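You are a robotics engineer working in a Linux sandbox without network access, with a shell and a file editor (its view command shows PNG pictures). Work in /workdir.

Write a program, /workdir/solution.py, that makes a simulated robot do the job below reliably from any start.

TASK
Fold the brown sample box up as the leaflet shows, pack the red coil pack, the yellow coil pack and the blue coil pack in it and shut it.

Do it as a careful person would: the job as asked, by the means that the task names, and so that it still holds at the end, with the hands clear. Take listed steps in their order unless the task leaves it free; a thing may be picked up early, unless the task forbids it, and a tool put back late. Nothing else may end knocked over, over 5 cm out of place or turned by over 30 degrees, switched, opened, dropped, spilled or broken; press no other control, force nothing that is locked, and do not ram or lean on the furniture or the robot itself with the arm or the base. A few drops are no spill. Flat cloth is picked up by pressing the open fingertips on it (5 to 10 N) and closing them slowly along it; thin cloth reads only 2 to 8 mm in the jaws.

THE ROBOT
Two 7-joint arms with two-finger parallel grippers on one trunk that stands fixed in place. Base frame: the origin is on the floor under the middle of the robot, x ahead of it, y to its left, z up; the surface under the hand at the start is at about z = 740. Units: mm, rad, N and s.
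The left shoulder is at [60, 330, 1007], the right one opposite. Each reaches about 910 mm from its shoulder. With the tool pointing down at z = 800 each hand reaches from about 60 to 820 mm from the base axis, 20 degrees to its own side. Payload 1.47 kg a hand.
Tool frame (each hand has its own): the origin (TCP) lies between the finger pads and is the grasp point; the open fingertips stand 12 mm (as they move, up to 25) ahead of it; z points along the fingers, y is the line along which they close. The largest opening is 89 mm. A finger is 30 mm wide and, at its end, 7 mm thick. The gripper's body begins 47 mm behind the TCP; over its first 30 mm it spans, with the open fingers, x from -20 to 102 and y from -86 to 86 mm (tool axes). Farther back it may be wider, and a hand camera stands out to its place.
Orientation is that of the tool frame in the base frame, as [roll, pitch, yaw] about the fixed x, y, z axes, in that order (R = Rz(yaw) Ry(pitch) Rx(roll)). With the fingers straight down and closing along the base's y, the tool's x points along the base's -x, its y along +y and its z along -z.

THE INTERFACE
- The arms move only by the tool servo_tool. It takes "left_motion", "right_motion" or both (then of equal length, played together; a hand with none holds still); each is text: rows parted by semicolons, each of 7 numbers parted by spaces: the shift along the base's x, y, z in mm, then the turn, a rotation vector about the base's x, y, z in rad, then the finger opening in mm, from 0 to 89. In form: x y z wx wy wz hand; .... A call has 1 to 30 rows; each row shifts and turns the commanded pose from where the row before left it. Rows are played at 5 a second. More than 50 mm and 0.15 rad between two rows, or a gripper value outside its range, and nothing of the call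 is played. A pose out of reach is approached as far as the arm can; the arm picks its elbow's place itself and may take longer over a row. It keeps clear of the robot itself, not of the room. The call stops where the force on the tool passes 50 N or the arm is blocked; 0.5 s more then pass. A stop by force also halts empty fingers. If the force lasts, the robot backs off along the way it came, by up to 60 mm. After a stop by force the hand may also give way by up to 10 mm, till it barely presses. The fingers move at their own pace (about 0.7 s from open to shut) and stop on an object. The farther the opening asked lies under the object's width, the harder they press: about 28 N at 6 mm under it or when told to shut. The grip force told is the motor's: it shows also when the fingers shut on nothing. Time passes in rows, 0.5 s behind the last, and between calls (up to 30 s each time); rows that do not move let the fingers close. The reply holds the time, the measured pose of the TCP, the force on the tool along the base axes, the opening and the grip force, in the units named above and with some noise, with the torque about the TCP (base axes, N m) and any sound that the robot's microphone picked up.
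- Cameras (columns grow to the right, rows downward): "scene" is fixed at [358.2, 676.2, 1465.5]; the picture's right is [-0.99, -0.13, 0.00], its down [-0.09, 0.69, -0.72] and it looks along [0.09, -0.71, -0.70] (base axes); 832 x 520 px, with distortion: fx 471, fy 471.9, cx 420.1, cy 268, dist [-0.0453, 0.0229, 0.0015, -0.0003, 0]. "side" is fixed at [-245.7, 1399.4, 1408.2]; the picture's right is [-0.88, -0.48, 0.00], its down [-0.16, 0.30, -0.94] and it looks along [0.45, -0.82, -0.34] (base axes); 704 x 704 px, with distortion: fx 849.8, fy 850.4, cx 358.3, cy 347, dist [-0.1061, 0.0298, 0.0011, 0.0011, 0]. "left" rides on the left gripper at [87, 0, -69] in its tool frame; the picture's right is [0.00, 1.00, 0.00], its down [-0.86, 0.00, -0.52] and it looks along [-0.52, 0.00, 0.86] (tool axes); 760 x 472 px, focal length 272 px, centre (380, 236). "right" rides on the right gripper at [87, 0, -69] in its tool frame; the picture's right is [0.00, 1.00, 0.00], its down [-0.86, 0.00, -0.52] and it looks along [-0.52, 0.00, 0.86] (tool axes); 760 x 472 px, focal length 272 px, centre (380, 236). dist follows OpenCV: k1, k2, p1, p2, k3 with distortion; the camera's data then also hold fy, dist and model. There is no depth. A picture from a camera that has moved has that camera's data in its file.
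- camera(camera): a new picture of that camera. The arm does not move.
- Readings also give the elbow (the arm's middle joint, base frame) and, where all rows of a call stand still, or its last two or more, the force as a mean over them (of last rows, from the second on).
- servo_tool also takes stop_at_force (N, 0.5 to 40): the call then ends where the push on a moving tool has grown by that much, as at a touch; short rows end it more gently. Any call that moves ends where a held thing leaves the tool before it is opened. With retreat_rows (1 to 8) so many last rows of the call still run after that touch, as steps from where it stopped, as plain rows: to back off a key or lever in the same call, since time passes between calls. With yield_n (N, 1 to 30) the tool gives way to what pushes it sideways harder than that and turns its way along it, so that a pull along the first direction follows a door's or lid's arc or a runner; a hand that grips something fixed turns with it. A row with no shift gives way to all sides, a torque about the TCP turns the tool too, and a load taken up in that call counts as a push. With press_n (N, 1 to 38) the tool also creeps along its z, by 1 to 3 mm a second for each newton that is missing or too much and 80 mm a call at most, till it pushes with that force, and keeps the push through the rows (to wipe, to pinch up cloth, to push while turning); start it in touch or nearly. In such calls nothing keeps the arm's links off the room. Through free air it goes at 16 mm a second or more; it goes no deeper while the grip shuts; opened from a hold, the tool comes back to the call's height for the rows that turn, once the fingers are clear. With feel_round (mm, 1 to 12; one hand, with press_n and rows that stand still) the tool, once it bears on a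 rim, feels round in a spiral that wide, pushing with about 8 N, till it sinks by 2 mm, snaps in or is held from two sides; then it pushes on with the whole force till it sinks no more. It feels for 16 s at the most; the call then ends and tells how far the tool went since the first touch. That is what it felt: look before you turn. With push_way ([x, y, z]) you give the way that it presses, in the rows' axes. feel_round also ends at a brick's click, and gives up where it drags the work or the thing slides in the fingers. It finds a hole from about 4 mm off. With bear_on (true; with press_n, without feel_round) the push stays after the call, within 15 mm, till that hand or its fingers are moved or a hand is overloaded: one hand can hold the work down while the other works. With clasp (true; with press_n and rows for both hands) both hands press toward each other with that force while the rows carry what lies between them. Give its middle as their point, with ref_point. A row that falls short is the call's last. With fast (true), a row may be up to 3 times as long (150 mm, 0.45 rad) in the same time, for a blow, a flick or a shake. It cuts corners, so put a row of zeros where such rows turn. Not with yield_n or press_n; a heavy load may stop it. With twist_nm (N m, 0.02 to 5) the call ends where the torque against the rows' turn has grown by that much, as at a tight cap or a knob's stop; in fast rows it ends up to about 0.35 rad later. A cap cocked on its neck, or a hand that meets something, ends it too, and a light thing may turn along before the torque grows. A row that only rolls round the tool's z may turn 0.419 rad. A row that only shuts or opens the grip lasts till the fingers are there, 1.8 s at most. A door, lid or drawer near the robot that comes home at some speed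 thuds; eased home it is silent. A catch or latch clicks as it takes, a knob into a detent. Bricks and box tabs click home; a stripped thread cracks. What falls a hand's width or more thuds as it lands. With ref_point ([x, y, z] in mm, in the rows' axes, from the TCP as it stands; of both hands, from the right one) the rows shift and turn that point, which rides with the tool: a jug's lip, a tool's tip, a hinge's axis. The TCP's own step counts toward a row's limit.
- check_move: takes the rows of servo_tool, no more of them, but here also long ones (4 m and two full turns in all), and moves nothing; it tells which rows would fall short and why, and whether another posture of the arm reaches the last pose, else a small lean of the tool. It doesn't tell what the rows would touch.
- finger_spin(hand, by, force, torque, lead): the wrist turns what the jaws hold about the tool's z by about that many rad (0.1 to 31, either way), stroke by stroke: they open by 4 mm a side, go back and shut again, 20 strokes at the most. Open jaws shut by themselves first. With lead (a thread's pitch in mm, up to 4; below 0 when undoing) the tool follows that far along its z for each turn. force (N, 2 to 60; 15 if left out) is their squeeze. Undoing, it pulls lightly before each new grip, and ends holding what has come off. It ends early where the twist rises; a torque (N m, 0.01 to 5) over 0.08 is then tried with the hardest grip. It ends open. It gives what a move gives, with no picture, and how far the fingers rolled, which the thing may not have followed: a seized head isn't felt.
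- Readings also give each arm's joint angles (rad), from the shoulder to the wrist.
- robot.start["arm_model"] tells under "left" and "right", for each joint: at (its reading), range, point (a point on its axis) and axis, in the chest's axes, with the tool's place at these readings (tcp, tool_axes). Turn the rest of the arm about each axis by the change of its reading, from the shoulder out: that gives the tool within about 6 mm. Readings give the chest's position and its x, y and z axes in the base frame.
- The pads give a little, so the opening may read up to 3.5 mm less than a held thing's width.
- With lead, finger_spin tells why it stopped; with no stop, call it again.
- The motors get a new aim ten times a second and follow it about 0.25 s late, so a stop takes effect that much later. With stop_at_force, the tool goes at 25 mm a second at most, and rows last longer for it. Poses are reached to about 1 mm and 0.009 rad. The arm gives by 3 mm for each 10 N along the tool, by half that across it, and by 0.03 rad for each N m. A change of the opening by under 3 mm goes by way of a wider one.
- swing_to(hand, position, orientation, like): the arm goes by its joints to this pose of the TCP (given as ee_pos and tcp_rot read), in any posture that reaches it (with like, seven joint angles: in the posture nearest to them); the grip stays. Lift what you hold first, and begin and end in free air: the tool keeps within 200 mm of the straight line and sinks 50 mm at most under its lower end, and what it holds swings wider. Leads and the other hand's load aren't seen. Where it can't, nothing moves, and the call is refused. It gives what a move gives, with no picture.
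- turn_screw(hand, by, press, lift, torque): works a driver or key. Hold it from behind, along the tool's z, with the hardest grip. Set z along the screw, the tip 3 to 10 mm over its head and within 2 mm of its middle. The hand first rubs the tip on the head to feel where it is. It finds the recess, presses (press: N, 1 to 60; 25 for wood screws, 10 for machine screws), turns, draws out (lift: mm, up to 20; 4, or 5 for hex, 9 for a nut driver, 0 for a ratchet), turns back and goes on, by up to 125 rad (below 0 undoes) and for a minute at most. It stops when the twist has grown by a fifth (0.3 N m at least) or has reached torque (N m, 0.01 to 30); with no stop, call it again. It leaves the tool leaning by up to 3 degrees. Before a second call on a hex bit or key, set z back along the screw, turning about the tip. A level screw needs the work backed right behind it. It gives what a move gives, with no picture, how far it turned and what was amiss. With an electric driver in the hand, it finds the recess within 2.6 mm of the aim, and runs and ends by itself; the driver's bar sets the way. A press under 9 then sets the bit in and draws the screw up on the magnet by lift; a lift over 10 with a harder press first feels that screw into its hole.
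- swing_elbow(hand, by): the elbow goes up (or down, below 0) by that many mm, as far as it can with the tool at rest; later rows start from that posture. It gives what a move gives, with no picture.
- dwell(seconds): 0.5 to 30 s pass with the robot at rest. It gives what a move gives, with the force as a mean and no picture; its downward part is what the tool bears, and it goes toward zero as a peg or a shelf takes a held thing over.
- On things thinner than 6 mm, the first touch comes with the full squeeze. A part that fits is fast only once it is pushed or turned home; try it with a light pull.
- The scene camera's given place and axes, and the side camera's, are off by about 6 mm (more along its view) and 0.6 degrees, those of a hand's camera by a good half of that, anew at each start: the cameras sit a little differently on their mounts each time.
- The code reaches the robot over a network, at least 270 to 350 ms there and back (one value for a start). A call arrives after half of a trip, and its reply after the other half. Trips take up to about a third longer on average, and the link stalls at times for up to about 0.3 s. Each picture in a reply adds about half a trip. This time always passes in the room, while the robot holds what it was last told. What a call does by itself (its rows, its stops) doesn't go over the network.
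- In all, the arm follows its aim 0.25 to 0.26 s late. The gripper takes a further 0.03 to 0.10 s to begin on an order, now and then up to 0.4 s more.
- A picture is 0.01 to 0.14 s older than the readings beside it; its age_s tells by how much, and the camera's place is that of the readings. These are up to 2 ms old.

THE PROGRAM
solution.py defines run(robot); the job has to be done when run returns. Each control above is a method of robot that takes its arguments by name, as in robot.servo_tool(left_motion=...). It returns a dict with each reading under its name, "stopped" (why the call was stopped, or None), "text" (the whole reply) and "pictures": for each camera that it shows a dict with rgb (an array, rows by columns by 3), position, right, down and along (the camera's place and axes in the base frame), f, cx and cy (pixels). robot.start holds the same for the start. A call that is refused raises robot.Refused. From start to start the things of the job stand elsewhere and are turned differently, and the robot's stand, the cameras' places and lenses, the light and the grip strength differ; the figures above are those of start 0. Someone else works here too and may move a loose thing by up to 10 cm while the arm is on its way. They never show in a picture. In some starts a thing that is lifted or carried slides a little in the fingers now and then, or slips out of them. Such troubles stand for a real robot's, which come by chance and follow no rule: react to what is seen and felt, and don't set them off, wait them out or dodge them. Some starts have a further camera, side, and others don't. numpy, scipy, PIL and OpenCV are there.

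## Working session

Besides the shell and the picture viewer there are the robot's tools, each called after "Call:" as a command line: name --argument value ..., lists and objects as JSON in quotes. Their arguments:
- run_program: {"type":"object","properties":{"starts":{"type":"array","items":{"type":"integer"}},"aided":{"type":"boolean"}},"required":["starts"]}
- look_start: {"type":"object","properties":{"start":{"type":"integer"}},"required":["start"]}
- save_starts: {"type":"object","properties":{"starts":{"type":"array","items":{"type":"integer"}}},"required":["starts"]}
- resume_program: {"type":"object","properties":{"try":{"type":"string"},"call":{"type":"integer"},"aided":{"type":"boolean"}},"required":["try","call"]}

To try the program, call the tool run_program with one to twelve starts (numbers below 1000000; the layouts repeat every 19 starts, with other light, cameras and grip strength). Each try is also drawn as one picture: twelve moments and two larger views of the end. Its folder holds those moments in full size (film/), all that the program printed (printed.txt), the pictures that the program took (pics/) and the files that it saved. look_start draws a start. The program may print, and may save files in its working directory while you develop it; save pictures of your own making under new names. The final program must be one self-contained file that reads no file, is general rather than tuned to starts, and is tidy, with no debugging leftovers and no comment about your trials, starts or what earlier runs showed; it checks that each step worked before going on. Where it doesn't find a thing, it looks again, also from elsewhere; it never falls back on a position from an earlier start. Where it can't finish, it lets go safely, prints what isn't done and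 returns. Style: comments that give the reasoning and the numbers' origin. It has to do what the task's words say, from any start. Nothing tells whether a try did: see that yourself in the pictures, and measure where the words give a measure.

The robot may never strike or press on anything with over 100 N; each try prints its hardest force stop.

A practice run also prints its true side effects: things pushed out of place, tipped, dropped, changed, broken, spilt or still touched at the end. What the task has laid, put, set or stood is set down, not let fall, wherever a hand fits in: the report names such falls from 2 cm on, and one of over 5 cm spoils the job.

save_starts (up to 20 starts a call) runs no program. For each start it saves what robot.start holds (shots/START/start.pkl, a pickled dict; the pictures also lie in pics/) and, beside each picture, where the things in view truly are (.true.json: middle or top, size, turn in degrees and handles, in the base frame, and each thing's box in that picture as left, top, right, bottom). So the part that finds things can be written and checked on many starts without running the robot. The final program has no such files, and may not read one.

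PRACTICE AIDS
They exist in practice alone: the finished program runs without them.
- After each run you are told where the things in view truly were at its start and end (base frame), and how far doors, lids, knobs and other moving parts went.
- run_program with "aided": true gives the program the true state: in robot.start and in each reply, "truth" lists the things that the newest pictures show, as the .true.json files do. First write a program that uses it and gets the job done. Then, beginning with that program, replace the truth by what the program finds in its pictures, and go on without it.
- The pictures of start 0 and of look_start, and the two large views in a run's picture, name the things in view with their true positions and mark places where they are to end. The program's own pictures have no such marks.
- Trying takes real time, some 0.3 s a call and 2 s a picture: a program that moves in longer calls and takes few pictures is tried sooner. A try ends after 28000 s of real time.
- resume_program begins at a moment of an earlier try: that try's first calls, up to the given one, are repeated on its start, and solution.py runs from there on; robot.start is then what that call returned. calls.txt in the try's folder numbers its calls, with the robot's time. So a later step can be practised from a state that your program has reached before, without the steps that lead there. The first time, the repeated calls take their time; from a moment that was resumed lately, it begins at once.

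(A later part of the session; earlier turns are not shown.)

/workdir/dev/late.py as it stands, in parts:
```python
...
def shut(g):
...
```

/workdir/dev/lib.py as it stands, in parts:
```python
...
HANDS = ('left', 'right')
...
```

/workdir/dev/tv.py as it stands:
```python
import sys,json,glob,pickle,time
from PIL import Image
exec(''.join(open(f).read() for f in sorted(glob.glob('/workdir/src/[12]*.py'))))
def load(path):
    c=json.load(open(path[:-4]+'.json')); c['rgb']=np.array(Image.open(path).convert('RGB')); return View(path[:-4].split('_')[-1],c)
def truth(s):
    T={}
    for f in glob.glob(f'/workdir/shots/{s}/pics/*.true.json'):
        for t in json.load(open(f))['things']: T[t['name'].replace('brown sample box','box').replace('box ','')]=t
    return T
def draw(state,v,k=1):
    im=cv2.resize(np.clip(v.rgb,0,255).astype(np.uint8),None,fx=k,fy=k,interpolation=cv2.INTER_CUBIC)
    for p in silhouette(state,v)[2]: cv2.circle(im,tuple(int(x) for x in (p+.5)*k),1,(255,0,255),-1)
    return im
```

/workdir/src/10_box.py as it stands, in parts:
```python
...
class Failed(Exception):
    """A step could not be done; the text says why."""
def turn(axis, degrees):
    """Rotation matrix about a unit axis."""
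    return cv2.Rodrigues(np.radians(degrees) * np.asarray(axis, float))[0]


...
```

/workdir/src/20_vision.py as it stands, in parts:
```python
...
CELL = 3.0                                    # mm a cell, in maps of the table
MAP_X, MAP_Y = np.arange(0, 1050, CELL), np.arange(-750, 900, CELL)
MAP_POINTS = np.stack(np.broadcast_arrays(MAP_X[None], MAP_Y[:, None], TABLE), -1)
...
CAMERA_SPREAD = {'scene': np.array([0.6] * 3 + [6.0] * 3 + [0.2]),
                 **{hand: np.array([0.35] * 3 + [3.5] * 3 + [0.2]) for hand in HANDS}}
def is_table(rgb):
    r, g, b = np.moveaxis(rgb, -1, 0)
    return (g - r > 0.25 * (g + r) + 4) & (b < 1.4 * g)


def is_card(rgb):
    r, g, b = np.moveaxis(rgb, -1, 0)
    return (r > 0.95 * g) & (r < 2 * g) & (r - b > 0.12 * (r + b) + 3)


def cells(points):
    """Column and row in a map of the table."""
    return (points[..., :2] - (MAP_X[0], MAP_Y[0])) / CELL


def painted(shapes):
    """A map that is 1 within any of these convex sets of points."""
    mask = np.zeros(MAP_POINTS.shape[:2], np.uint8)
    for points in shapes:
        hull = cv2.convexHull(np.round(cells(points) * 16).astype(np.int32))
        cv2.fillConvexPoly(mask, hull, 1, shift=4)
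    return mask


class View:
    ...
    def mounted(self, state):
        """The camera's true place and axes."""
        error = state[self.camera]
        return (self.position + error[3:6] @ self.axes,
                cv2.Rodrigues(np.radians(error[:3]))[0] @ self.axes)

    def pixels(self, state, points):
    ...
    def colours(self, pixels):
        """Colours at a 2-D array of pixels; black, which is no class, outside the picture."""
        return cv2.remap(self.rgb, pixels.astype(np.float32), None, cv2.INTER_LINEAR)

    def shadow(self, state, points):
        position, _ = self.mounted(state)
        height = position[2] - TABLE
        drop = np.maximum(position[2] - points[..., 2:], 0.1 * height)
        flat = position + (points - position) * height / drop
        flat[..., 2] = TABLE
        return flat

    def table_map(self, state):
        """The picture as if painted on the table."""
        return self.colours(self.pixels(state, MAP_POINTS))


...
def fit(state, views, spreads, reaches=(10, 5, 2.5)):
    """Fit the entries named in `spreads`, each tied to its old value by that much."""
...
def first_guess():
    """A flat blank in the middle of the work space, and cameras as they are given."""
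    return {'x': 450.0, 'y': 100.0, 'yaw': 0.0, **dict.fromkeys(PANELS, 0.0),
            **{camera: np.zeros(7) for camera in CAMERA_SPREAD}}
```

View /workdir/pics/m.png

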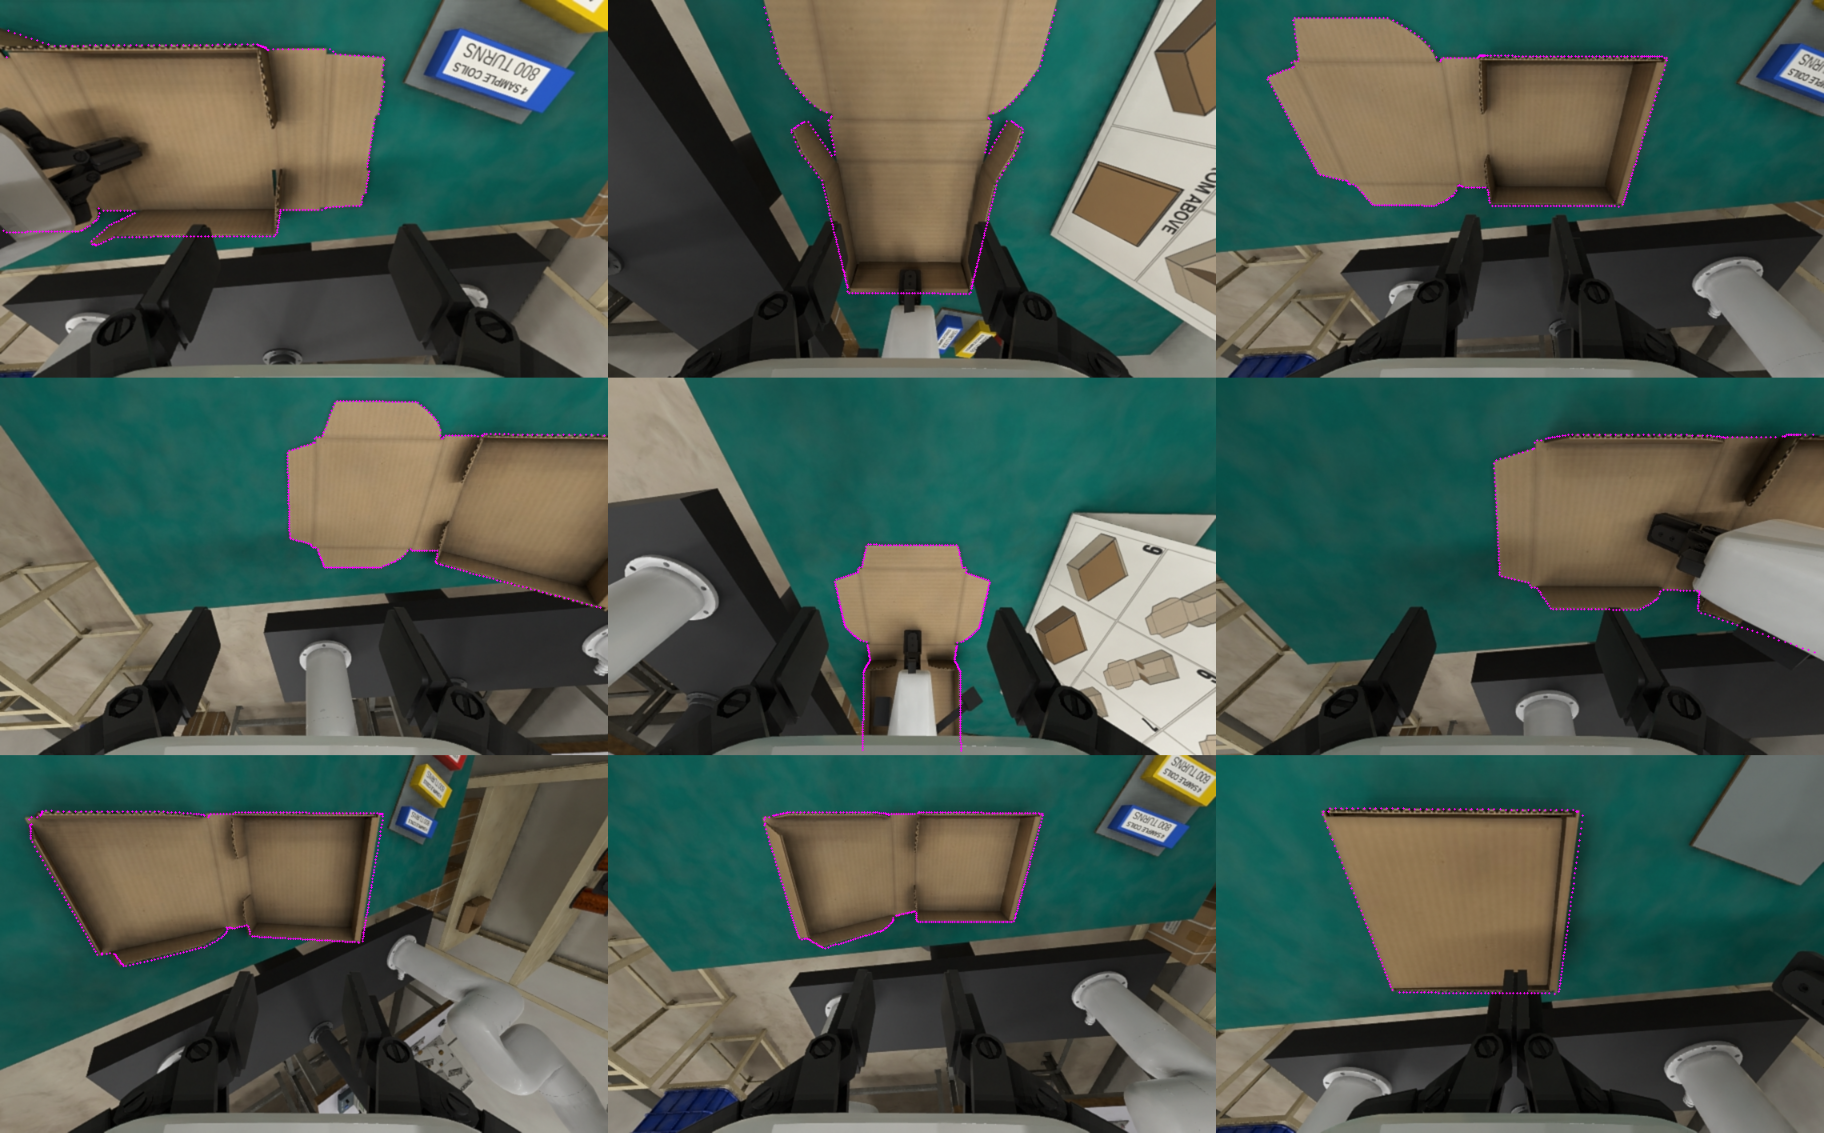

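```bash
cd /workdir && cut -c1-150 runs/024_start17/printed.txt | sed -E 's/ (lbe|rbe|lfe|rfe)=[-0-9?]+//g' | awk 'NR<=48 || /first|lifted|edge|over|free|^c[0-9]|^l30|^up/' | head -90
```

```text
touch t11 l(-0.8,358.9,-0.1) F(0.4,-0.1,1.0) o0 r(2.0,-202.8,0.1) F(-0.4,0.5,1.4) o0  |  | 491 174 741 14.0 
press t13 l(-1.5,355.4,-0.1) F(-1.4,6.1,1.4) o0 r(2.8,-201.1,0.2) F(-0.0,-7.0,0.3) o0  |  | 492 172 742 14.0 
dragged t15 l(-2.3,357.8,0.2) F(0.5,5.5,0.5) o0 r(3.4,-198.6,0.1) F(2.0,-8.0,3.4) o0  |  | 470 178 742 9.0 
dragged t17 l(-0.3,357.9,1.0) F(0.4,6.9,0.2) o0 r(2.9,-198.5,0.3) F(1.9,-6.5,2.5) o0  |  | 446 184 741 5.0 
dragged t19 l(-1.1,357.7,1.3) F(-0.2,8.0,0.0) o0 r(2.7,-198.4,-0.1) F(3.6,-8.1,4.8) o0  |  | 423 192 741 0.0 
[419.49222215 190.80653082 740.        ] 0.32157853511959306
   q left [-11  -3 -21 135  -1  48 -31] [92.2, 354.5, 1302.5]
   q right [ 98  17 -60 120  19  53  28] [87.1, -212.9, 1278.4]
hold t32 l(-0.7,60.5,9.4) F(-10.9,0.1,34.1) o0  | iw=1? wt=1 | 419 190 741 0.0 
hold t34 l(-0.8,60.5,9.4) F(-5.0,-1.5,29.5) o0  | iw=1? wt=1 | 419 190 741 0.0 
 edge t40 r(134.0,0.6,0.2) F(5.4,1.3,0.7) o89  | iw=1? wt=1 | 419 190 741 0.0 
 first t42 r(131.0,-2.6,10.2) F(12.8,2.8,-1.4) o89  | iw=1? rs=12 wt=1 | 418 190 741 -1.0 
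 lifted t46 r(117.2,-3.0,34.4) F(8.0,-1.1,1.5) o89  | iw=1? rs=45 wt=1 | 417 190 741 -1.0 
 let go t47 r(140.6,1.2,31.2) F(0.3,-0.3,-0.3) o89  | iw=1? rs=18 wt=1 | 417 190 741 -1.0 
over t63 r(59.5,-34.7,20.5) F(4.4,-0.8,11.4) o90  | iw=1 rs=146 wt=1 | 417 190 741 -1.0 
free t67 r(121.2,-35.2,88.3) F(0.7,0.6,-0.2) o50  | iw=1? rs=79 wt=1 | 418 190 741 -1.0 
 edge t73 r(-134.0,0.4,0.6) F(-4.1,-1.9,2.7) o89  | iw=1? rs=79 wt=1 | 418 190 741 -1.0 
 first t75 r(-128.8,0.0,6.4) F(-10.7,-2.4,0.2) o89  | iw=1? ls=7 rs=79 wt=1 | 422 191 741 0.0 
 lifted t78 r(-115.1,0.1,31.6) F(-12.2,-4.4,4.1) o89  | iw=1? ls=40 rs=79 wt=1 | 424 192 741 0.0 
 let go t80 r(-140.7,0.7,31.3) F(-0.3,0.6,-1.1) o89  | iw=1? ls=15 rs=79 wt=1 | 425 192 741 0.0 
over t94 r(-53.3,-34.0,22.3) F(-5.2,-0.3,10.0) o89  | iw=1 ls=148 rs=79 wt=1 | 425 192 741 0.0 
free t98 r(-124.3,-34.1,90.1) F(0.1,0.3,0.0) o50  | iw=1? ls=82 rs=79 wt=1 | 425 192 741 0.0 
ear130 t106 r(51.6,-66.8,14.6) F(-1.0,0.8,0.0) o50  | iw=1 ls=82 rs=84 wt=1 | 425 192 741 0.0 
free t112 r(50.1,-115.3,90.6) F(1.0,-0.6,0.5) o41  | iw=1 ls=82 rs=86 wt=1 | 425 192 741 0.0 
ear130 t119 r(-51.1,-67.3,15.3) F(0.2,-0.5,-0.9) o50  | iw=1 ls=85 rs=86 wt=1 | 425 192 741 0.0 
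free t125 r(-45.6,-115.6,91.0) F(0.1,-0.4,-0.3) o41  | iw=1 ls=88 rs=86 wt=1 | 425 192 741 0.0 
 edge t134 r(1.4,-192.8,0.5) F(-0.9,-3.2,3.3) o89  | iw=1 ls=88 rs=86 wt=1 | 425 192 741 0.0 
 first t136 r(1.3,-192.0,8.1) F(-0.7,-9.1,0.4) o89  | fw=3 iw=2 ls=88 rs=86 wt=2 | 425 192 741 0.0 
 lifted t141 r(1.3,-156.8,72.6) F(-1.5,-5.2,3.7) o89  | fw=34 iw=14 ls=88 rs=86 wt=16 | 425 192 741 0.0 
 let go t143 r(0.6,-203.3,70.3) F(0.2,0.7,-0.7) o89  | fw=11 ls=88 rs=86 wt=2 | 425 192 741 0.0 
up t149 r(0.6,-93.1,83.5) F(-1.1,-1.7,0.5) o89  | fw=84 iw=6 ls=86 rs=84 wt=9 | 425 192 741 0.0 
free t157 r(0.2,-199.8,110.6) F(0.6,-0.1,0.2) o89  | fw=47 iw=1 ls=86 rs=84 wt=4 | 425 192 741 0.0 
A0 t162 r 35.4 gap 0.0 F -0.1 0.6 o50 fw=87 iw=3 ls=85 rs=84 wt=6
A45 t164 r 33.9 gap -1.0 F -2.7 2.7 o50 fw=91 iw=13 ls=85 rs=83 wt=27
A90 t166 r 34.7 gap -0.7 F -1.3 4.7 o50 fw=91 iw=18 ls=85 rs=85 wt=66
A110 t168 r 34.8 gap 0.1 F -1.7 7.1 o50 fw=91 iw=38 ls=86 rs=86 wt=62
A130 t170 r 33.2 gap 1.1 F 0.8 3.8 o50 fw=91 iw=45 ls=88 rs=88 wt=75
held t175 r 33.3 gap 1.3 F 0.4 3.2 o50 fw=91 iw=44 ls=88 rs=88 wt=76
free t179 r 17.6 gap 58.2 F 0.7 0.1 o89 fw=52 iw=23 ls=88 rs=86 wt=43
Bup t184 r 72.5 gap 16.8 F -3.0 -2.0 o89 fw=89 iw=23 ls=87 rs=85 wt=42
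Bon t186 r 37.2 gap 5.4 F -2.2 -0.2 o50 fw=89 iw=23 ls=86 rs=85 wt=42
B70 t188 r 35.3 gap -0.6 F -1.5 1.4 o46 fw=88 iw=25 ls=86 rs=85 wt=49
B85 t189 r 36.0 gap -0.8 F -0.0 0.8 o46 fw=87 iw=30 ls=86 rs=85 wt=59
B100 t191 r 36.4 gap -1.0 F -0.1 2.2 o46 fw=88 iw=34 ls=87 rs=86 wt=67
B115 t192 r 37.2 gap -1.4 F -0.9 2.5 o44 fw=90 iw=39 ls=88 rs=87 wt=74
B130 t194 r 40.0 gap -1.3 F -0.6 2.6 o40 fw=87 iw=44 ls=88 rs=88 wt=85
   ! stopped in row 3 (right hand): the held thing left the tool; the commanded pose is now the measured one
B142 t197 r 40.4 gap -1.1 F -1.5 3.8 o36 fw=89 iw=42 ls=90 rs=90 wt=96
free t220 r -41.9 gap -0.6 F 0.2 0.2 o0 fw=89 iw=93 ls=90 rs=89 wt=86
free t242 l(48.1,112.0,90.8) F(-0.3,0.8,0.6) o41  | fw=90 iw=95 ls=90 rs=89 wt=86 | 426 193 742 0.0 
free t256 l(-47.6,113.7,90.9) F(-0.3,0.3,-0.3) o41  | fw=90 iw=95 ls=90 rs=89 wt=86 | 426 193 742 0.0 
free t295 [ -3.3  39.  205.2] F [-0.5 -0.9  0.4] o40 bw=37 fw=89 iw=94 ls=90 rs=89 wt=85 [427.0, 207.0, 796.0] 0.0 37
 edge t319 l(120.9,270.0,0.6) F(5.7,1.2,-0.4) o89  | bw=37 fw=89? iw=94 ls=90 rs=89 wt=85 | 427 208 796 0.0 37
 first t321 l(118.8,270.8,11.8) F(12.9,1.3,-1.6) o89  | bw=37 fw=89? iw=94 ls=90 rlw=17 rs=89 wt=85 | 427 208 796 0.0 37
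 lifted t324 l(106.3,270.7,30.7) F(9.7,1.2,3.2) o89  | bw=37 fw=89? iw=94 ls=90 rlw=49 rs=89 wt=85 | 427 208 796 0.0 37
over t338 l(61.5,270.6,21.1) F(1.8,-0.9,4.7) o41  | bw=37 fw=89? iw=94 ls=90 rlw=136 rs=89 wt=85 | 427 208 797 0.0 37
free t342 l(98.2,270.2,88.6) F(0.6,0.2,-0.2) o40  | bw=37 fw=89? iw=94 ls=90 rlw=80 rs=89 wt=85 | 427 208 796 0.0 37
 edge t347 l(-119.1,271.0,3.0) F(-4.8,0.4,7.2) o89  | bw=37 fw=89? iw=94 ls=90 rlw=80 rs=89 wt=85 | 427 208 796 0.0 37
 first t349 l(-88.7,270.0,10.2) F(0.3,0.1,1.1) o88  | bw=37 fw=89? iw=94 ls=90 rlw=80 rs=89 wt=85 | 427 208 796 0.0 37
 edge t356 l(-121.7,270.4,0.5) F(-4.8,-0.5,3.8) o89  | bw=37 fw=89? iw=94 ls=90 rlw=80 rs=89 wt=85 | 427 208 796 0.0 37
 first t358 l(-120.9,270.5,5.3) F(-15.2,5.1,-0.7) o89  | bw=37 fw=89? iw=94 llw=8 ls=90 rlw=80 rs=89 wt=85 | 427 208 796
 lifted t361 l(-113.1,270.4,23.8) F(-13.4,3.1,1.4) o89  | bw=37 fw=89? iw=94 llw=36 ls=90 rlw=80 rs=89 wt=85 | 427 208 7
over t375 l(-59.4,269.0,18.1) F(-2.5,-2.1,3.0) o42  | bw=37 fw=89? iw=94 llw=144 ls=90 rlw=80 rs=89 wt=85 | 427 208 796 
free t378 l(-96.2,270.3,89.5) F(0.2,-0.8,0.6) o40  | bw=37 fw=89? iw=94 llw=85 ls=90 rlw=80 rs=89 wt=85 | 427 209 796 0.
 edge t387 l(2.5,346.2,3.2) F(0.0,3.5,6.2) o89  | bw=37 fw=89? iw=94 llw=85 ls=90 rlw=80 rs=89 wt=85 | 427 209 796 0.0 3
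 first t389 l(1.9,318.4,9.7) F(0.6,8.4,-1.7) o87  | bw=37 fw=89? iw=94 llw=85 ls=90 rlw=80 rs=89 wt=85 | 427 209 796 0.0
 lifted t392 l(2.1,307.3,25.0) F(-1.4,9.5,0.1) o87  | bw=37 fw=89? iw=94 llw=85 ls=90 rlw=80 rs=89 wt=85 | 427 209 796 0
over t408 l(1.7,284.5,4.1) F(-0.7,-0.3,2.2) o40  | bw=37 fw=89? iw=94 llw=85 ls=89 rlw=80 rs=89 wt=85 | 427 209 796 0.0 
free t411 l(0.9,327.5,88.2) F(-0.4,0.4,-0.3) o40  | bw=37 fw=89? iw=94 llw=85 ls=89 rlw=80 rs=89 wt=85 | 427 209 796 0.0
free t437 [ -0.7 -90.2 150.8] F [ 0.1  0.4 -0.3] o40 bw=35 fw=89 iw=94 llw=85 ls=89 lid=-1? rlw=79? rs=89 wt=85 [428.0, 189.0, 741.0] 0.
over t459 r(46.9,4.0,20.8) F(-0.9,0.0,-0.3) o33  | bw=35 fw=89 iw=94 llw=85? ls=89 lid=-1? rlw=79 rs=89 wt=85 | 428 189 74
over t479 r(-0.3,3.7,23.0) F(0.0,0.3,-0.9) o34  | bw=35 fw=89 iw=94 llw=85? ls=89 lid=-1 rlw=79? rs=89 wt=85 | 428 189 741
over t499 r(-44.7,6.6,20.9) F(-0.2,-0.8,-1.2) o34  | bw=35 fw=89 iw=94 llw=85 ls=89 lid=-1? rlw=79? rs=89 wt=85 | 428 189 
up t520 [  1.2  91.2 205.4] F [-0.1  0.8  0.8] o0 bw=35? fw=90 iw=95 llw=85 ls=89 lid=6 rlw=79 rs=89 wt=86 [429.0, 190.0, 742.0] 0.0 0
l30 t523 [ -0.6  18.4 182.3] F [-0.5  0.8 -0.6] o0 bw=35? fw=90 iw=95 llw=85 ls=89 lid=30 rlw=79 rs=89 wt=86 [428.0, 190.0, 742.0] 0.0
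c40 t531 [  1.5  -0.6 167.1] F [0.3 1.2 0. ] o0 bw=90 fw=89? iw=94 llw=85 ls=89 lid=38 rlw=79 rs=89 wt=85 [428.0, 190.0, 741.0] 0.0 0
c50 t532 [  0.6 -18.5 148.8] F [-0.1  1.5  2. ] o0 bw=90 fw=89? iw=94 llw=85 ls=89 lid=42 rlw=78 rs=89 wt=85 [429.0, 167.0, 741.0] 0.0 0
c60 t534 [  1.5 -32.6 128.6] F [0.  1.5 6.3] o0 bw=90 fw=89 iw=94? llw=85 ls=89 lid=42 rlw=76 rs=89 wt=85 [431.0, 135.0, 741.0] 1.0 0
c68 t537 [  2.8 -40.  114.9] F [-3.6  8.1 14.8] o0 bw=91 fw=89 iw=94? llw=85 ls=89 lid=42 rlw=75 rs=89 wt=85 [434.0, 116.0, 741.0] 2.0 0
c74 t539 [  6.5 -42.  108.3] F [-5.3 10.7 31.7] o0 bw=91 fw=89 iw=94? llw=85 ls=89 lid=42 rlw=75 rs=88 wt=85 [435.0, 109.0, 741.0] 2.0 0
free t553 [  7.5 -41.  108.8] F [-0.1  1.4  0.8] o0 bw=90 fw=89 iw=94 llw=85 ls=89? lid=39 rlw=75 rs=89 wt=85 [435.0, 101.0, 741.0] 1.0 
free t555 [  7.5 -40.6 114.1] F [ 0.1  0.9 -0.6] o0 bw=90 fw=89 iw=94 llw=85 ls=89? lid=37 rlw=75 rs=89? wt=85 [435.0, 101.0, 741.0] 1.0
free t556 [  7.1 -40.7 124.4] F [-0.4  0.3  0.9] o0 bw=90 fw=89 iw=94 llw=85 ls=89? lid=33 rlw=75 rs=89? wt=85 [435.0, 101.0, 741.0] 1.0
free t558 [  8.1 -40.7 144.6] F [ 0.6 -0.   0.9] o0 bw=87 fw=89 iw=94 llw=85 ls=89? lid=32 rlw=75 rs=89? wt=85 [435.0, 101.0, 741.0] 1.
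free t562 [  9.6 -41.7 204.5] F [-0.9  0.6  0.3] o0 bw=81 fw=89 iw=94 llw=85 ls=89? lid=30 rlw=75 rs=89? wt=85 [435.0, 101.0, 741.0] 1
```

```bash
cd /workdir && python3 - <<'EOF'
s=open('src/20_vision.py').read()
s=s.replace('''    def table_map(self, state):''','''    def on_table(self, state, pixels):
        """The points of the table that lie behind these pixels."""
        position, axes = self.mounted(state)
        rays = cv2.undistortPoints(((pixels - self.centre) / self.focal)[:, None], np.eye(3), self.dist)
        rays = np.c_[rays[:, 0], np.ones(len(pixels))] @ axes
        return position + rays * (position[2] - TABLE) / np.maximum(-rays[:, 2:], 0.05)

    def table_map(self, state):''')
s=s.replace('''def painted(shapes):''','''def read_map(values, points):
    column, row = np.moveaxis(np.round(cells(points)).astype(int), -1, 0)
    return values[np.clip(row, 0, len(MAP_Y) - 1), np.clip(column, 0, len(MAP_X) - 1)]


def painted(shapes):''')
s+='''def room_map(free):
    """The distance to the nearest place that is not free; below zero within such places."""
    free = free.astype(np.uint8)
    return CELL * (cv2.distanceTransform(free, cv2.DIST_L2, 3)
                   - cv2.distanceTransform(1 - free, cv2.DIST_L2, 3))


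PACK_LENGTH, PACK_WIDTH, PACK_HEIGHT = 110.0, 34.0, 22.0
BOARD = 6.0                                   # thickness of the board that the packs lie on
PACK_COLOURS = {
    'red': lambda r, g, b: (r > 1.9 * g + 8) & (g < 1.5 * b + 8),
    'yellow': lambda r, g, b: (b < 0.5 * g - 5) & (g > 0.7 * r) & (g < 1.1 * r),
    'blue': lambda r, g, b: (b > 1.45 * g + 4) & (b > 1.7 * r),
}


def find_pack(state, view, colour, table):
    """The pack of this colour, or None. Its colour runs all round its white label, so the
    coloured pixels' convex hull is its shadow; a block is fitted to that."""
    mask = PACK_COLOURS[colour](*np.moveaxis(view.rgb, -1, 0)).astype(np.uint8)
    mask = cv2.morphologyEx(mask, cv2.MORPH_OPEN, np.ones((2, 2), np.uint8))
    rows, columns = np.nonzero(mask)
    if len(rows) < 30:
        return None
    points = view.on_table(state, np.c_[columns, rows] - 0.5)
    label = cv2.connectedComponents(mask)[1][rows, columns] * read_map(table, points)
    sizes = np.bincount(label, minlength=2)
    sizes[0] = 0
    if sizes.max() < 30:
        return None
    near = np.linalg.norm(points - points[label == sizes.argmax()].mean(0), axis=1) < PACK_LENGTH
    points = points[near & (sizes[label] > 0.01 * sizes.max())]
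    angles = np.arange(0, 360, 10)
    ways = np.array([cos(angles), sin(angles), 0 * angles])
    extent = (points @ ways).max(0)

    def misfit(p, width, height):
        block = np.array([(a * PACK_LENGTH / 2, b * width / 2, TABLE + p[3] + c * height)
                          for a in (-1, 1) for b in (-1, 1) for c in (0, 1)])
        block = block @ turn(Z, p[2]).T + (p[0], p[1], 0)
        return np.r_[(view.shadow(state, block) @ ways).max(0) - extent, 0.5 * (p[3] - BOARD / 2)]

    across = angles[np.argmin(extent + np.roll(extent, len(angles) // 2))]
    start = [*points.mean(0)[:2], across + 90, BOARD / 2]
    result, width = min(((least_squares(misfit, start, loss='soft_l1', args=size), size[0])
                         for size in ((PACK_WIDTH, PACK_HEIGHT), (PACK_HEIGHT, PACK_WIDTH))),
                        key=lambda pair: pair[0].cost)
    return {'middle': np.r_[result.x[:2], TABLE], 'yaw': result.x[2], 'base': result.x[3],
            'width': width, 'misfit': np.sqrt(np.mean(result.fun ** 2))}


'''
open('src/20_vision.py','w').write(s)
EOF
cat > dev/t4.py <<'EOF'
exec(open('/workdir/dev/tv.py').read())
for s in range(19):
    V=[load(f'shots/{s}/pics/000_{c}.png') for c in ('scene','left','right')]
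    T=truth(s); st={**first_guess(),'x':T['box']['centre'][0],'y':T['box']['centre'][1],'yaw':T['box']['yaw']}
    st=fit(st,V,{'x':20,'y':20,'yaw':5,**CAMERA_SPREAD},(14,8,4,2.5))
    green=np.any([is_table(v.table_map(st)) for v in V],0)
    green=cv2.morphologyEx(green.astype(np.uint8),cv2.MORPH_OPEN,np.ones((5,5),np.uint8))
    table=painted([MAP_POINTS[green>0]])
    out=[]
    for v in (V[0],V[2]):
        for n in PACK_COLOURS:
            p=find_pack(st,v,n,table); t=T[n+' coil pack']
            out.append('  -none-            ' if p is None else '%3.0f %3.0f %3.0f b%2.0f w%2.0f m%.1f'%(*(p['middle']-t['centre'])[:2],(p['yaw']-t['yaw']+90)%180-90,p['base'],p['width'],p['misfit']))
    print('%2d'%s,'|'.join(out))
v=load('runs/024_start0/pics/233_right.png')
for n in PACK_COLOURS: print(find_pack(first_guess(),v,n,np.ones_like(table)))
EOF
python3 dev/t4.py
```

```text
 0  26 -144  -4 b-103 w22 m9.1|  6 -67  -1 b-42 w34 m4.1|  4 -69  -1 b-46 w34 m4.3| 11  10   9 b-31 w22 m5.0|  6  13  11 b-33 w22 m4.8|  4  10  -0 b-10 w34 m1.3
 1  67 -282 -10 b-169 w34 m14.9| 58 -204  -8 b-120 w34 m11.6|116 -338 -20 b-208 w22 m17.9| -1   2   0 b-3 w34 m0.7| -1   3  -1 b-11 w22 m2.1|  5   3   0 b-4 w34 m1.0
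 2  45 -108  -2 b-69 w34 m6.2| 29 -80  -0 b-50 w34 m4.7| 23 -71  -1 b-46 w34 m4.2|  1   2   0 b-7 w22 m1.2|  5   1   1 b-9 w34 m1.5|  2   2   0 b-3 w34 m0.8
 3  27 -74  -2 b-74 w34 m6.7| 18 -60  -1 b-61 w34 m5.8| 20 -73  -2 b-85 w22 m7.4| 22   8  12 b-43 w22 m6.1| 17  10  12 b-42 w22 m5.8|  4  11  13 b-28 w22 m5.1
 4  85 -144 -10 b-97 w34 m10.0|130 -212  -9 b-139 w34 m13.9|173 -272 -13 b-176 w22 m16.8| 12   4   0 b-13 w34 m1.4| 15   2   1 b-15 w34 m1.8| 15  -1   0 b-10 w34 m1.3
 5  30  12 -12 b-154 w22 m13.6| 20  15 -18 b-135 w22 m12.3|  9  13 -12 b-78 w22 m7.8| -1   0   0 b-4 w34 m0.8|  3  15   2 b-58 w34 m6.5| -8 140  37 b-286 w34 m24.3
 6  36   6   5 b-49 w34 m5.9| 31   8   3 b-43 w34 m5.3| 17   5   0 b-22 w34 m2.1|  5  -1   0 b-3 w34 m0.8|  3   0   1 b-3 w34 m0.8|  1   2  -0 b-1 w34 m0.6
 7  81 -167   8 b-105 w34 m11.0| 65 -127   6 b-83 w34 m9.5| 53 -94   6 b-67 w34 m7.8| 17   0  -1 b-20 w34 m1.9| 24   1 -15 b-42 w22 m5.7| 10   6  -1 b-7 w34 m0.9
 8  82 -122 -11 b-78 w34 m8.5| 97 -133  -7 b-83 w34 m9.6| 92 -119  -7 b-71 w34 m8.9| 13   6  -2 b-26 w22 m3.3| 22   4  -2 b-34 w22 m4.0| 26   1  -2 b-33 w22 m3.9
 9   7 -118  -6 b-86 w34 m10.0| 12 -134  -8 b-94 w34 m10.2| 24 -193 -11 b-128 w34 m12.3| 12   6   1 b-14 w34 m1.6| 13   4   1 b-13 w34 m1.7| 15   1   1 b-13 w34 m1.6
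10 -25 -52   1 b-67 w22 m6.2|-30 -59   6 b-85 w22 m8.6|-30 -54   5 b-86 w22 m8.9|  8  -1   0 b-16 w34 m1.6| 11  -1 -10 b-54 w22 m6.4|  7   2 -11 b-28 w22 m4.5
11  30 -82  -8 b-73 w34 m8.4| 49 -116  -8 b-100 w34 m10.2| 58 -125  -8 b-101 w34 m10.1|  1   1   0 b-6 w34 m1.0|  4  -0   1 b-11 w34 m1.6|  1   1   0 b-5 w22 m1.3
12 -137 -807  62 b-814 w22 m67.6|-19 -70   0 b-61 w34 m5.4|-16 -41  -0 b-34 w34 m3.2| -0   5  -0 b-3 w34 m0.6| -3   6  -1 b-5 w34 m0.8|  -none-            
13 -45 -157  10 b-119 w34 m11.4|-28 -134  12 b-102 w34 m10.4|-22 -131  10 b-104 w34 m10.3|  2   1  -0 b-11 w34 m1.4|  0   3  -8 b-22 w22 m4.5|  5   4 -10 b-26 w22 m5.0
14  17  -0 -10 b-41 w22 m4.9| 24   3 -13 b-54 w22 m6.9| 14   3  -0 b-19 w34 m1.9| -0  -2  -1 b-14 w34 m2.3| -7  -2  -8 b-19 w22 m4.2|  0   1  -0 b-6 w34 m1.2
15  19  20  -1 b-24 w34 m2.4| 18  15  -1 b-22 w34 m2.2| 17  12  -1 b-20 w34 m2.0|  1   7  -1 b-9 w34 m1.3| -0   2  -2 b-8 w22 m1.6|  1   2  -1 b-8 w34 m1.0
16  27 -78   1 b-50 w34 m4.5| 21 -70   1 b-41 w34 m4.1| 23 -86   0 b-49 w34 m4.8|  9   4  -1 b-14 w34 m1.6|  7   1  -0 b-12 w34 m1.6|  5  -1  -0 b-11 w34 m1.4
17  52 -99  -3 b-60 w34 m5.7| 36 -74  -1 b-44 w34 m4.5| 29 -68   0 b-41 w34 m3.8| 12   1   7 b-23 w22 m3.8|  6   1  10 b-21 w22 m4.4|  7   3   1 b-7 w34 m1.0
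18  21 -119  -8 b-98 w34 m10.0| 27 -139  -6 b-108 w34 m10.9| 33 -169  -9 b-128 w22 m13.0| -3   1  -0 b-3 w34 m0.9| -2  -1   0 b-5 w34 m1.0| -1  -2   0 b-1 w34 m0.7
{'middle': array([459.63435961,   9.31667434, 740.        ]), 'yaw': np.float64(262.51546611073377), 'base': np.float64(0.14383148129977397), 'width': 34.0, 'misfit': np.float64(0.4726629624697048)}
{'middle': array([412.55126937,  13.75626166, 740.        ]), 'yaw': np.float64(263.16552527074896), 'base': np.float64(0.6014813318519306), 'width': 34.0, 'misfit': np.float64(0.426978377205023)}
{'middle': array([364.55061347,  21.58644123, 740.        ]), 'yaw': np.float64(262.8931751120762), 'base': np.float64(-1.2879976833260343), 'width': 34.0, 'misfit': np.float64(0.5361705201865048)}
```

```bash
cd /workdir && python3 - <<'EOF'
s=open('src/20_vision.py').read()
a=s.index('    def misfit(p, width, height):')
s=s[:a]+'''    def misfit(p, width, height):
        block = np.array([(a * PACK_LENGTH / 2, b * width / 2, TABLE + BOARD / 2 + c * height)
                          for a in (-1, 1) for b in (-1, 1) for c in (0, 1)])
        block = block @ turn(Z, p[2]).T + (p[0], p[1], 0)
        return (view.shadow(state, block) @ ways).max(0) - extent

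    across = angles[np.argmin(extent + np.roll(extent, len(angles) // 2))]
    start = [*points.mean(0)[:2], across + 90]
    flat, on_edge = (least_squares(misfit, start, loss='soft_l1', args=size)
                     for size in ((PACK_WIDTH, PACK_HEIGHT), (PACK_HEIGHT, PACK_WIDTH)))
    result, width = (on_edge, PACK_HEIGHT) if on_edge.cost < 0.5 * flat.cost else (flat, PACK_WIDTH)
    # What shows round the pack tells whether it lies on the table, in the box or on the board.
    rim = points[(points @ ways).argmax(0)] + 4 * ways.T
    around = view.colours(view.pixels(state, rim)[None])
    base = 0.0 if is_table(around).mean() > 0.7 else CARD if is_card(around).mean() > 0.5 else BOARD
    return {'middle': np.r_[result.x[:2], TABLE], 'yaw': result.x[2], 'base': base, 'width': width,
            'misfit': np.sqrt(np.mean(result.fun ** 2))}


'''
open('src/20_vision.py','w').write(s)
EOF
python3 dev/t4.py | cut -c1-140 | tail -14
cat > src/30_arms.py <<'EOF'
# ---------------------------------------------------------------------------------------------
# Moving. A pose is (x, y, z of the TCP, yaw, lean toward x, lean toward y, opening): the yaw is
# the side that the hand's camera is on, and the lean is the wrist's away from the vertical.

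OPEN = 89.0
SHOULDER = {'left': np.array([60.0, 330.0]), 'right': np.array([60.0, -330.0])}


def tips_ahead(opening):
    """The fingers swing on 55 mm links: their tips are 12 mm ahead of the TCP open, 25 mm shut."""
    return np.sqrt(55.0 ** 2 - (opening / 2 - 9.0) ** 2) - 30.0


def tool_axes(attitude):
    yaw, lean_x, lean_y = attitude
    return turn((-lean_y, lean_x, 0), 1) @ turn(Z, yaw) @ np.diag([1.0, -1.0, -1.0])


def bearing(hand, point):
    """The direction from a shoulder to a point; the wrist turns 178 degrees either way from it."""
    x, y = point[:2] - SHOULDER[hand]
    return np.degrees(np.arctan2(y, x))


class Arms:
    """Moves both hands through poses, and keeps their newest readings and the clicks heard."""

    def __init__(self, robot):
        self.robot, self.reading, self.clicks, self.aim = robot, robot.start, 0, {}
        for hand in HANDS:
            wrist = -SIGN[hand] * np.degrees(self.reading[hand + '_joint angles'][6])
            yaw = bearing(hand, self.tcp(hand)) + wrist
            self.aim[hand] = np.array([0, 0, 0, yaw, 0, 0, OPEN])
            self.sync(hand)

    def tcp(self, hand):
        return np.array(self.reading[hand + '_ee_pos'], float)

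    def axes(self, hand):
        return Rotation.from_euler('xyz', self.reading[hand + '_tcp_rot']).as_matrix()

    def force(self, hand):
        return np.array(self.reading[hand + '_contact_force'], float)

    def opening(self, hand):
        return float(self.reading[hand + '_opening'])

    def sync(self, hand):
        """Take the measured pose as the one that the next rows start from."""
        axes, old = self.axes(hand), self.aim[hand]
        lean = -axes[:2, 2] * np.degrees(1 / np.sinc(np.arccos(np.clip(-axes[2, 2], -1, 1)) / np.pi))
        x = turn((lean[1], -lean[0], 0), 1) @ axes[:, 0]
        yaw = old[3] + (np.degrees(np.arctan2(x[1], x[0])) - old[3] + 180) % 360 - 180
        self.aim[hand] = np.r_[self.tcp(hand), yaw, lean, old[6]]

    def note(self, reply):
        self.reading = reply
        heard = [line for line in reply['text'].splitlines() if line.startswith('heard')]
        self.clicks += ''.join(heard).count('click')

    def wait(self, seconds):
        self.note(self.robot.dwell(seconds=seconds))

    def move(self, step=40.0, settle=0, carry=False, **named):
        """Move through the poses given as left= and right=, by at most `step` mm a row, and then
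        stand for `settle` rows. Other arguments go to servo_tool. Tells whether it was stopped."""
        ways = {hand: np.atleast_2d(named.pop(hand)) for hand in HANDS if hand in named}
        track = {hand: [self.aim[hand]] for hand in ways}
        for i in range(max(map(len, ways.values()))):
            goals = {hand: way[min(i, len(way) - 1)] for hand, way in ways.items()}
            changes = [goals[hand] - track[hand][-1] for hand in ways]
            count = int(max(max(np.linalg.norm(d[:3]) / step, (abs(d[3]) + np.hypot(*d[4:6])) / 7.5)
                            for d in changes) + 0.999) or 1
            for hand, change in zip(ways, changes):
                track[hand] += [goals[hand] - np.r_[change[:6], 0] * (1 - j / count)
                                for j in range(1, count + 1)]
        track = {hand: poses + poses[-1:] * settle for hand, poses in track.items()}
        done, total = 0, len(next(iter(track.values()))) - 1
        while done < total:
            chunk = {hand: poses[done:done + 31] for hand, poses in track.items()}
            self.note(self.robot.servo_tool(
                **{hand + '_motion': self.rows(poses) for hand, poses in chunk.items()}, **named))
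            text, stopped = self.reading['text'], self.reading['stopped']
            for hand in ways:
                self.aim[hand] = chunk[hand][-1]
                if stopped or 'press_n' in named or 'out of reach' in text:
                    self.sync(hand)
            if stopped and 'held thing left' in text and not carry and not named:
                # Card that springs away from between the fingers is no loss: go on.
                row = done + int(text.split('stopped in row ')[1].split()[0])
                return self.move(step=45, **{h: track[h][min(row, total):] for h in ways})
            if stopped and 'passed its limit' in text:
                raise Failed('the hand ran against something')
            if stopped:
                return True
            done += 30
        return False

    @staticmethod
    def rows(poses):
        rows = []
        for a, b in zip(poses, poses[1:]):
            twist = Rotation.from_matrix(tool_axes(b[3:6]) @ tool_axes(a[3:6]).T).as_rotvec()
            rows.append(' '.join('%.5f' % value for value in np.r_[b[:3] - a[:3], twist, b[6]]))
        return ';'.join(rows)

    def place(self, step=40.0, **ways):
        """Move through free air, then take out what is left of the servo's error."""
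        self.move(step=step, settle=2, **ways)
        goals = {hand: np.atleast_2d(way)[-1] for hand, way in ways.items()}
        for _ in range(2):
            for hand in goals:
                self.sync(hand)
            if self.off(goals) < 0.5:
                return
            self.move(step=10, settle=2, **goals)
        if self.off(goals) > 4:
            raise Failed('the hand cannot reach its place')

    def off(self, goals):
        return max(np.linalg.norm(self.tcp(hand) - goal[:3]) for hand, goal in goals.items())

    def shifted(self, hand, by=(0, 0, 0), opening=None):
        aim = self.aim[hand]
        return np.r_[aim[:3] + by, aim[3:6], aim[6] if opening is None else opening]

    def grip(self, hand, opening):
        self.move(settle=3, **{hand: self.shifted(hand, opening=opening)})


EOF
```

```text
 8   2  -1   1 b 6 w34 m13.1|  3  -2   6 b 3 w34 m14.9| -9   8 -18 b 6 w34 m13.3|  2   3   1 b 6 w34 m6.6| -1   6  -4 b 6 w34 m6.4| -2   6  
 9  -4   5  -7 b 3 w34 m10.8| -4   2  -2 b 3 w34 m12.2| -4   7 -16 b 6 w34 m12.5|  0   3   1 b 6 w34 m2.8|  1   4  -0 b 6 w34 m2.8|  1   3  
10  -0   2   3 b 3 w34 m5.0|  1   5   8 b 3 w34 m8.2|  1   4   4 b 6 w34 m9.5|  2   3   1 b 6 w34 m2.5| -6   3  -2 b 6 w34 m11.3|  1  -1  -6
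11  -4   3  -7 b 6 w34 m9.1| -8   8 -12 b 3 w34 m10.5| -1   0   3 b 6 w34 m12.7| -0   1   0 b 6 w34 m1.7| -0   1  -1 b 6 w34 m2.7|  1   1   
12   3  56  50 b 6 w34 m35.0| -2   2  -1 b 6 w34 m4.8| -3   0   1 b 6 w34 m2.9| -1   2  -0 b 6 w34 m1.2| -2   2  -1 b 6 w34 m1.5|  -none-   
13  -6   8   5 b 3 w34 m12.3| -2   5  10 b 6 w34 m10.9| -6   6   6 b 6 w34 m11.1| -2   2  -0 b 6 w34 m2.2| -3   2  -0 b 6 w34 m9.3| -4   1  
14  -4  -6  -7 b 6 w34 m6.3| -4  -4  -2 b 6 w34 m9.1| -1  -3  -0 b 6 w34 m1.9| -0  -2  -0 b 6 w34 m3.6| -3  -3  -2 b 6 w34 m9.0| -2  -2  -0 
15  -0  -1  -2 b 6 w34 m2.8|  1  -1  -0 b 6 w34 m2.7| -0  -1  -1 b 6 w34 m2.4| -1   0  -1 b 6 w34 m2.1| -1  -1  -0 b 6 w34 m3.0| -1   0  -1 
16  -2  -1  -1 b 3 w34 m5.0| -1  -2   3 b 6 w34 m4.7| -1  -2  -0 b 6 w34 m5.5|  1   2  -1 b 6 w34 m2.5|  1   1   0 b 6 w34 m2.3|  1   2   0 
17   1  -2  -2 b 3 w34 m6.7|  1  -1   3 b 6 w34 m5.7|  2  -2  -1 b 6 w34 m4.3| -2   3   8 b 6 w34 m6.2|  2   2   3 b 6 w34 m8.4|  4   2   0 
18  -1  -1  -0 b 3 w34 m11.6| -3   2  -5 b 3 w34 m11.3| -2  -1   1 b 6 w34 m13.7| -3  -0  -0 b 6 w34 m1.2| -2  -1   0 b 6 w34 m1.5| -2  -1  
{'middle': array([458.08165498,   8.1968078 , 740.        ]), 'yaw': np.float64(262.3824882732855), 'base': 3.0, 'width': 34.0, 'misfit': np
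{'middle': array([411.84417966,  12.8272092 , 740.        ]), 'yaw': np.float64(263.07889422700066), 'base': 3.0, 'width': 34.0, 'misfit': n
{'middle': array([364.32685637,  19.4534031 , 740.        ]), 'yaw': np.float64(262.8224087789569), 'base': 3.0, 'width': 34.0, 'misfit': np
```

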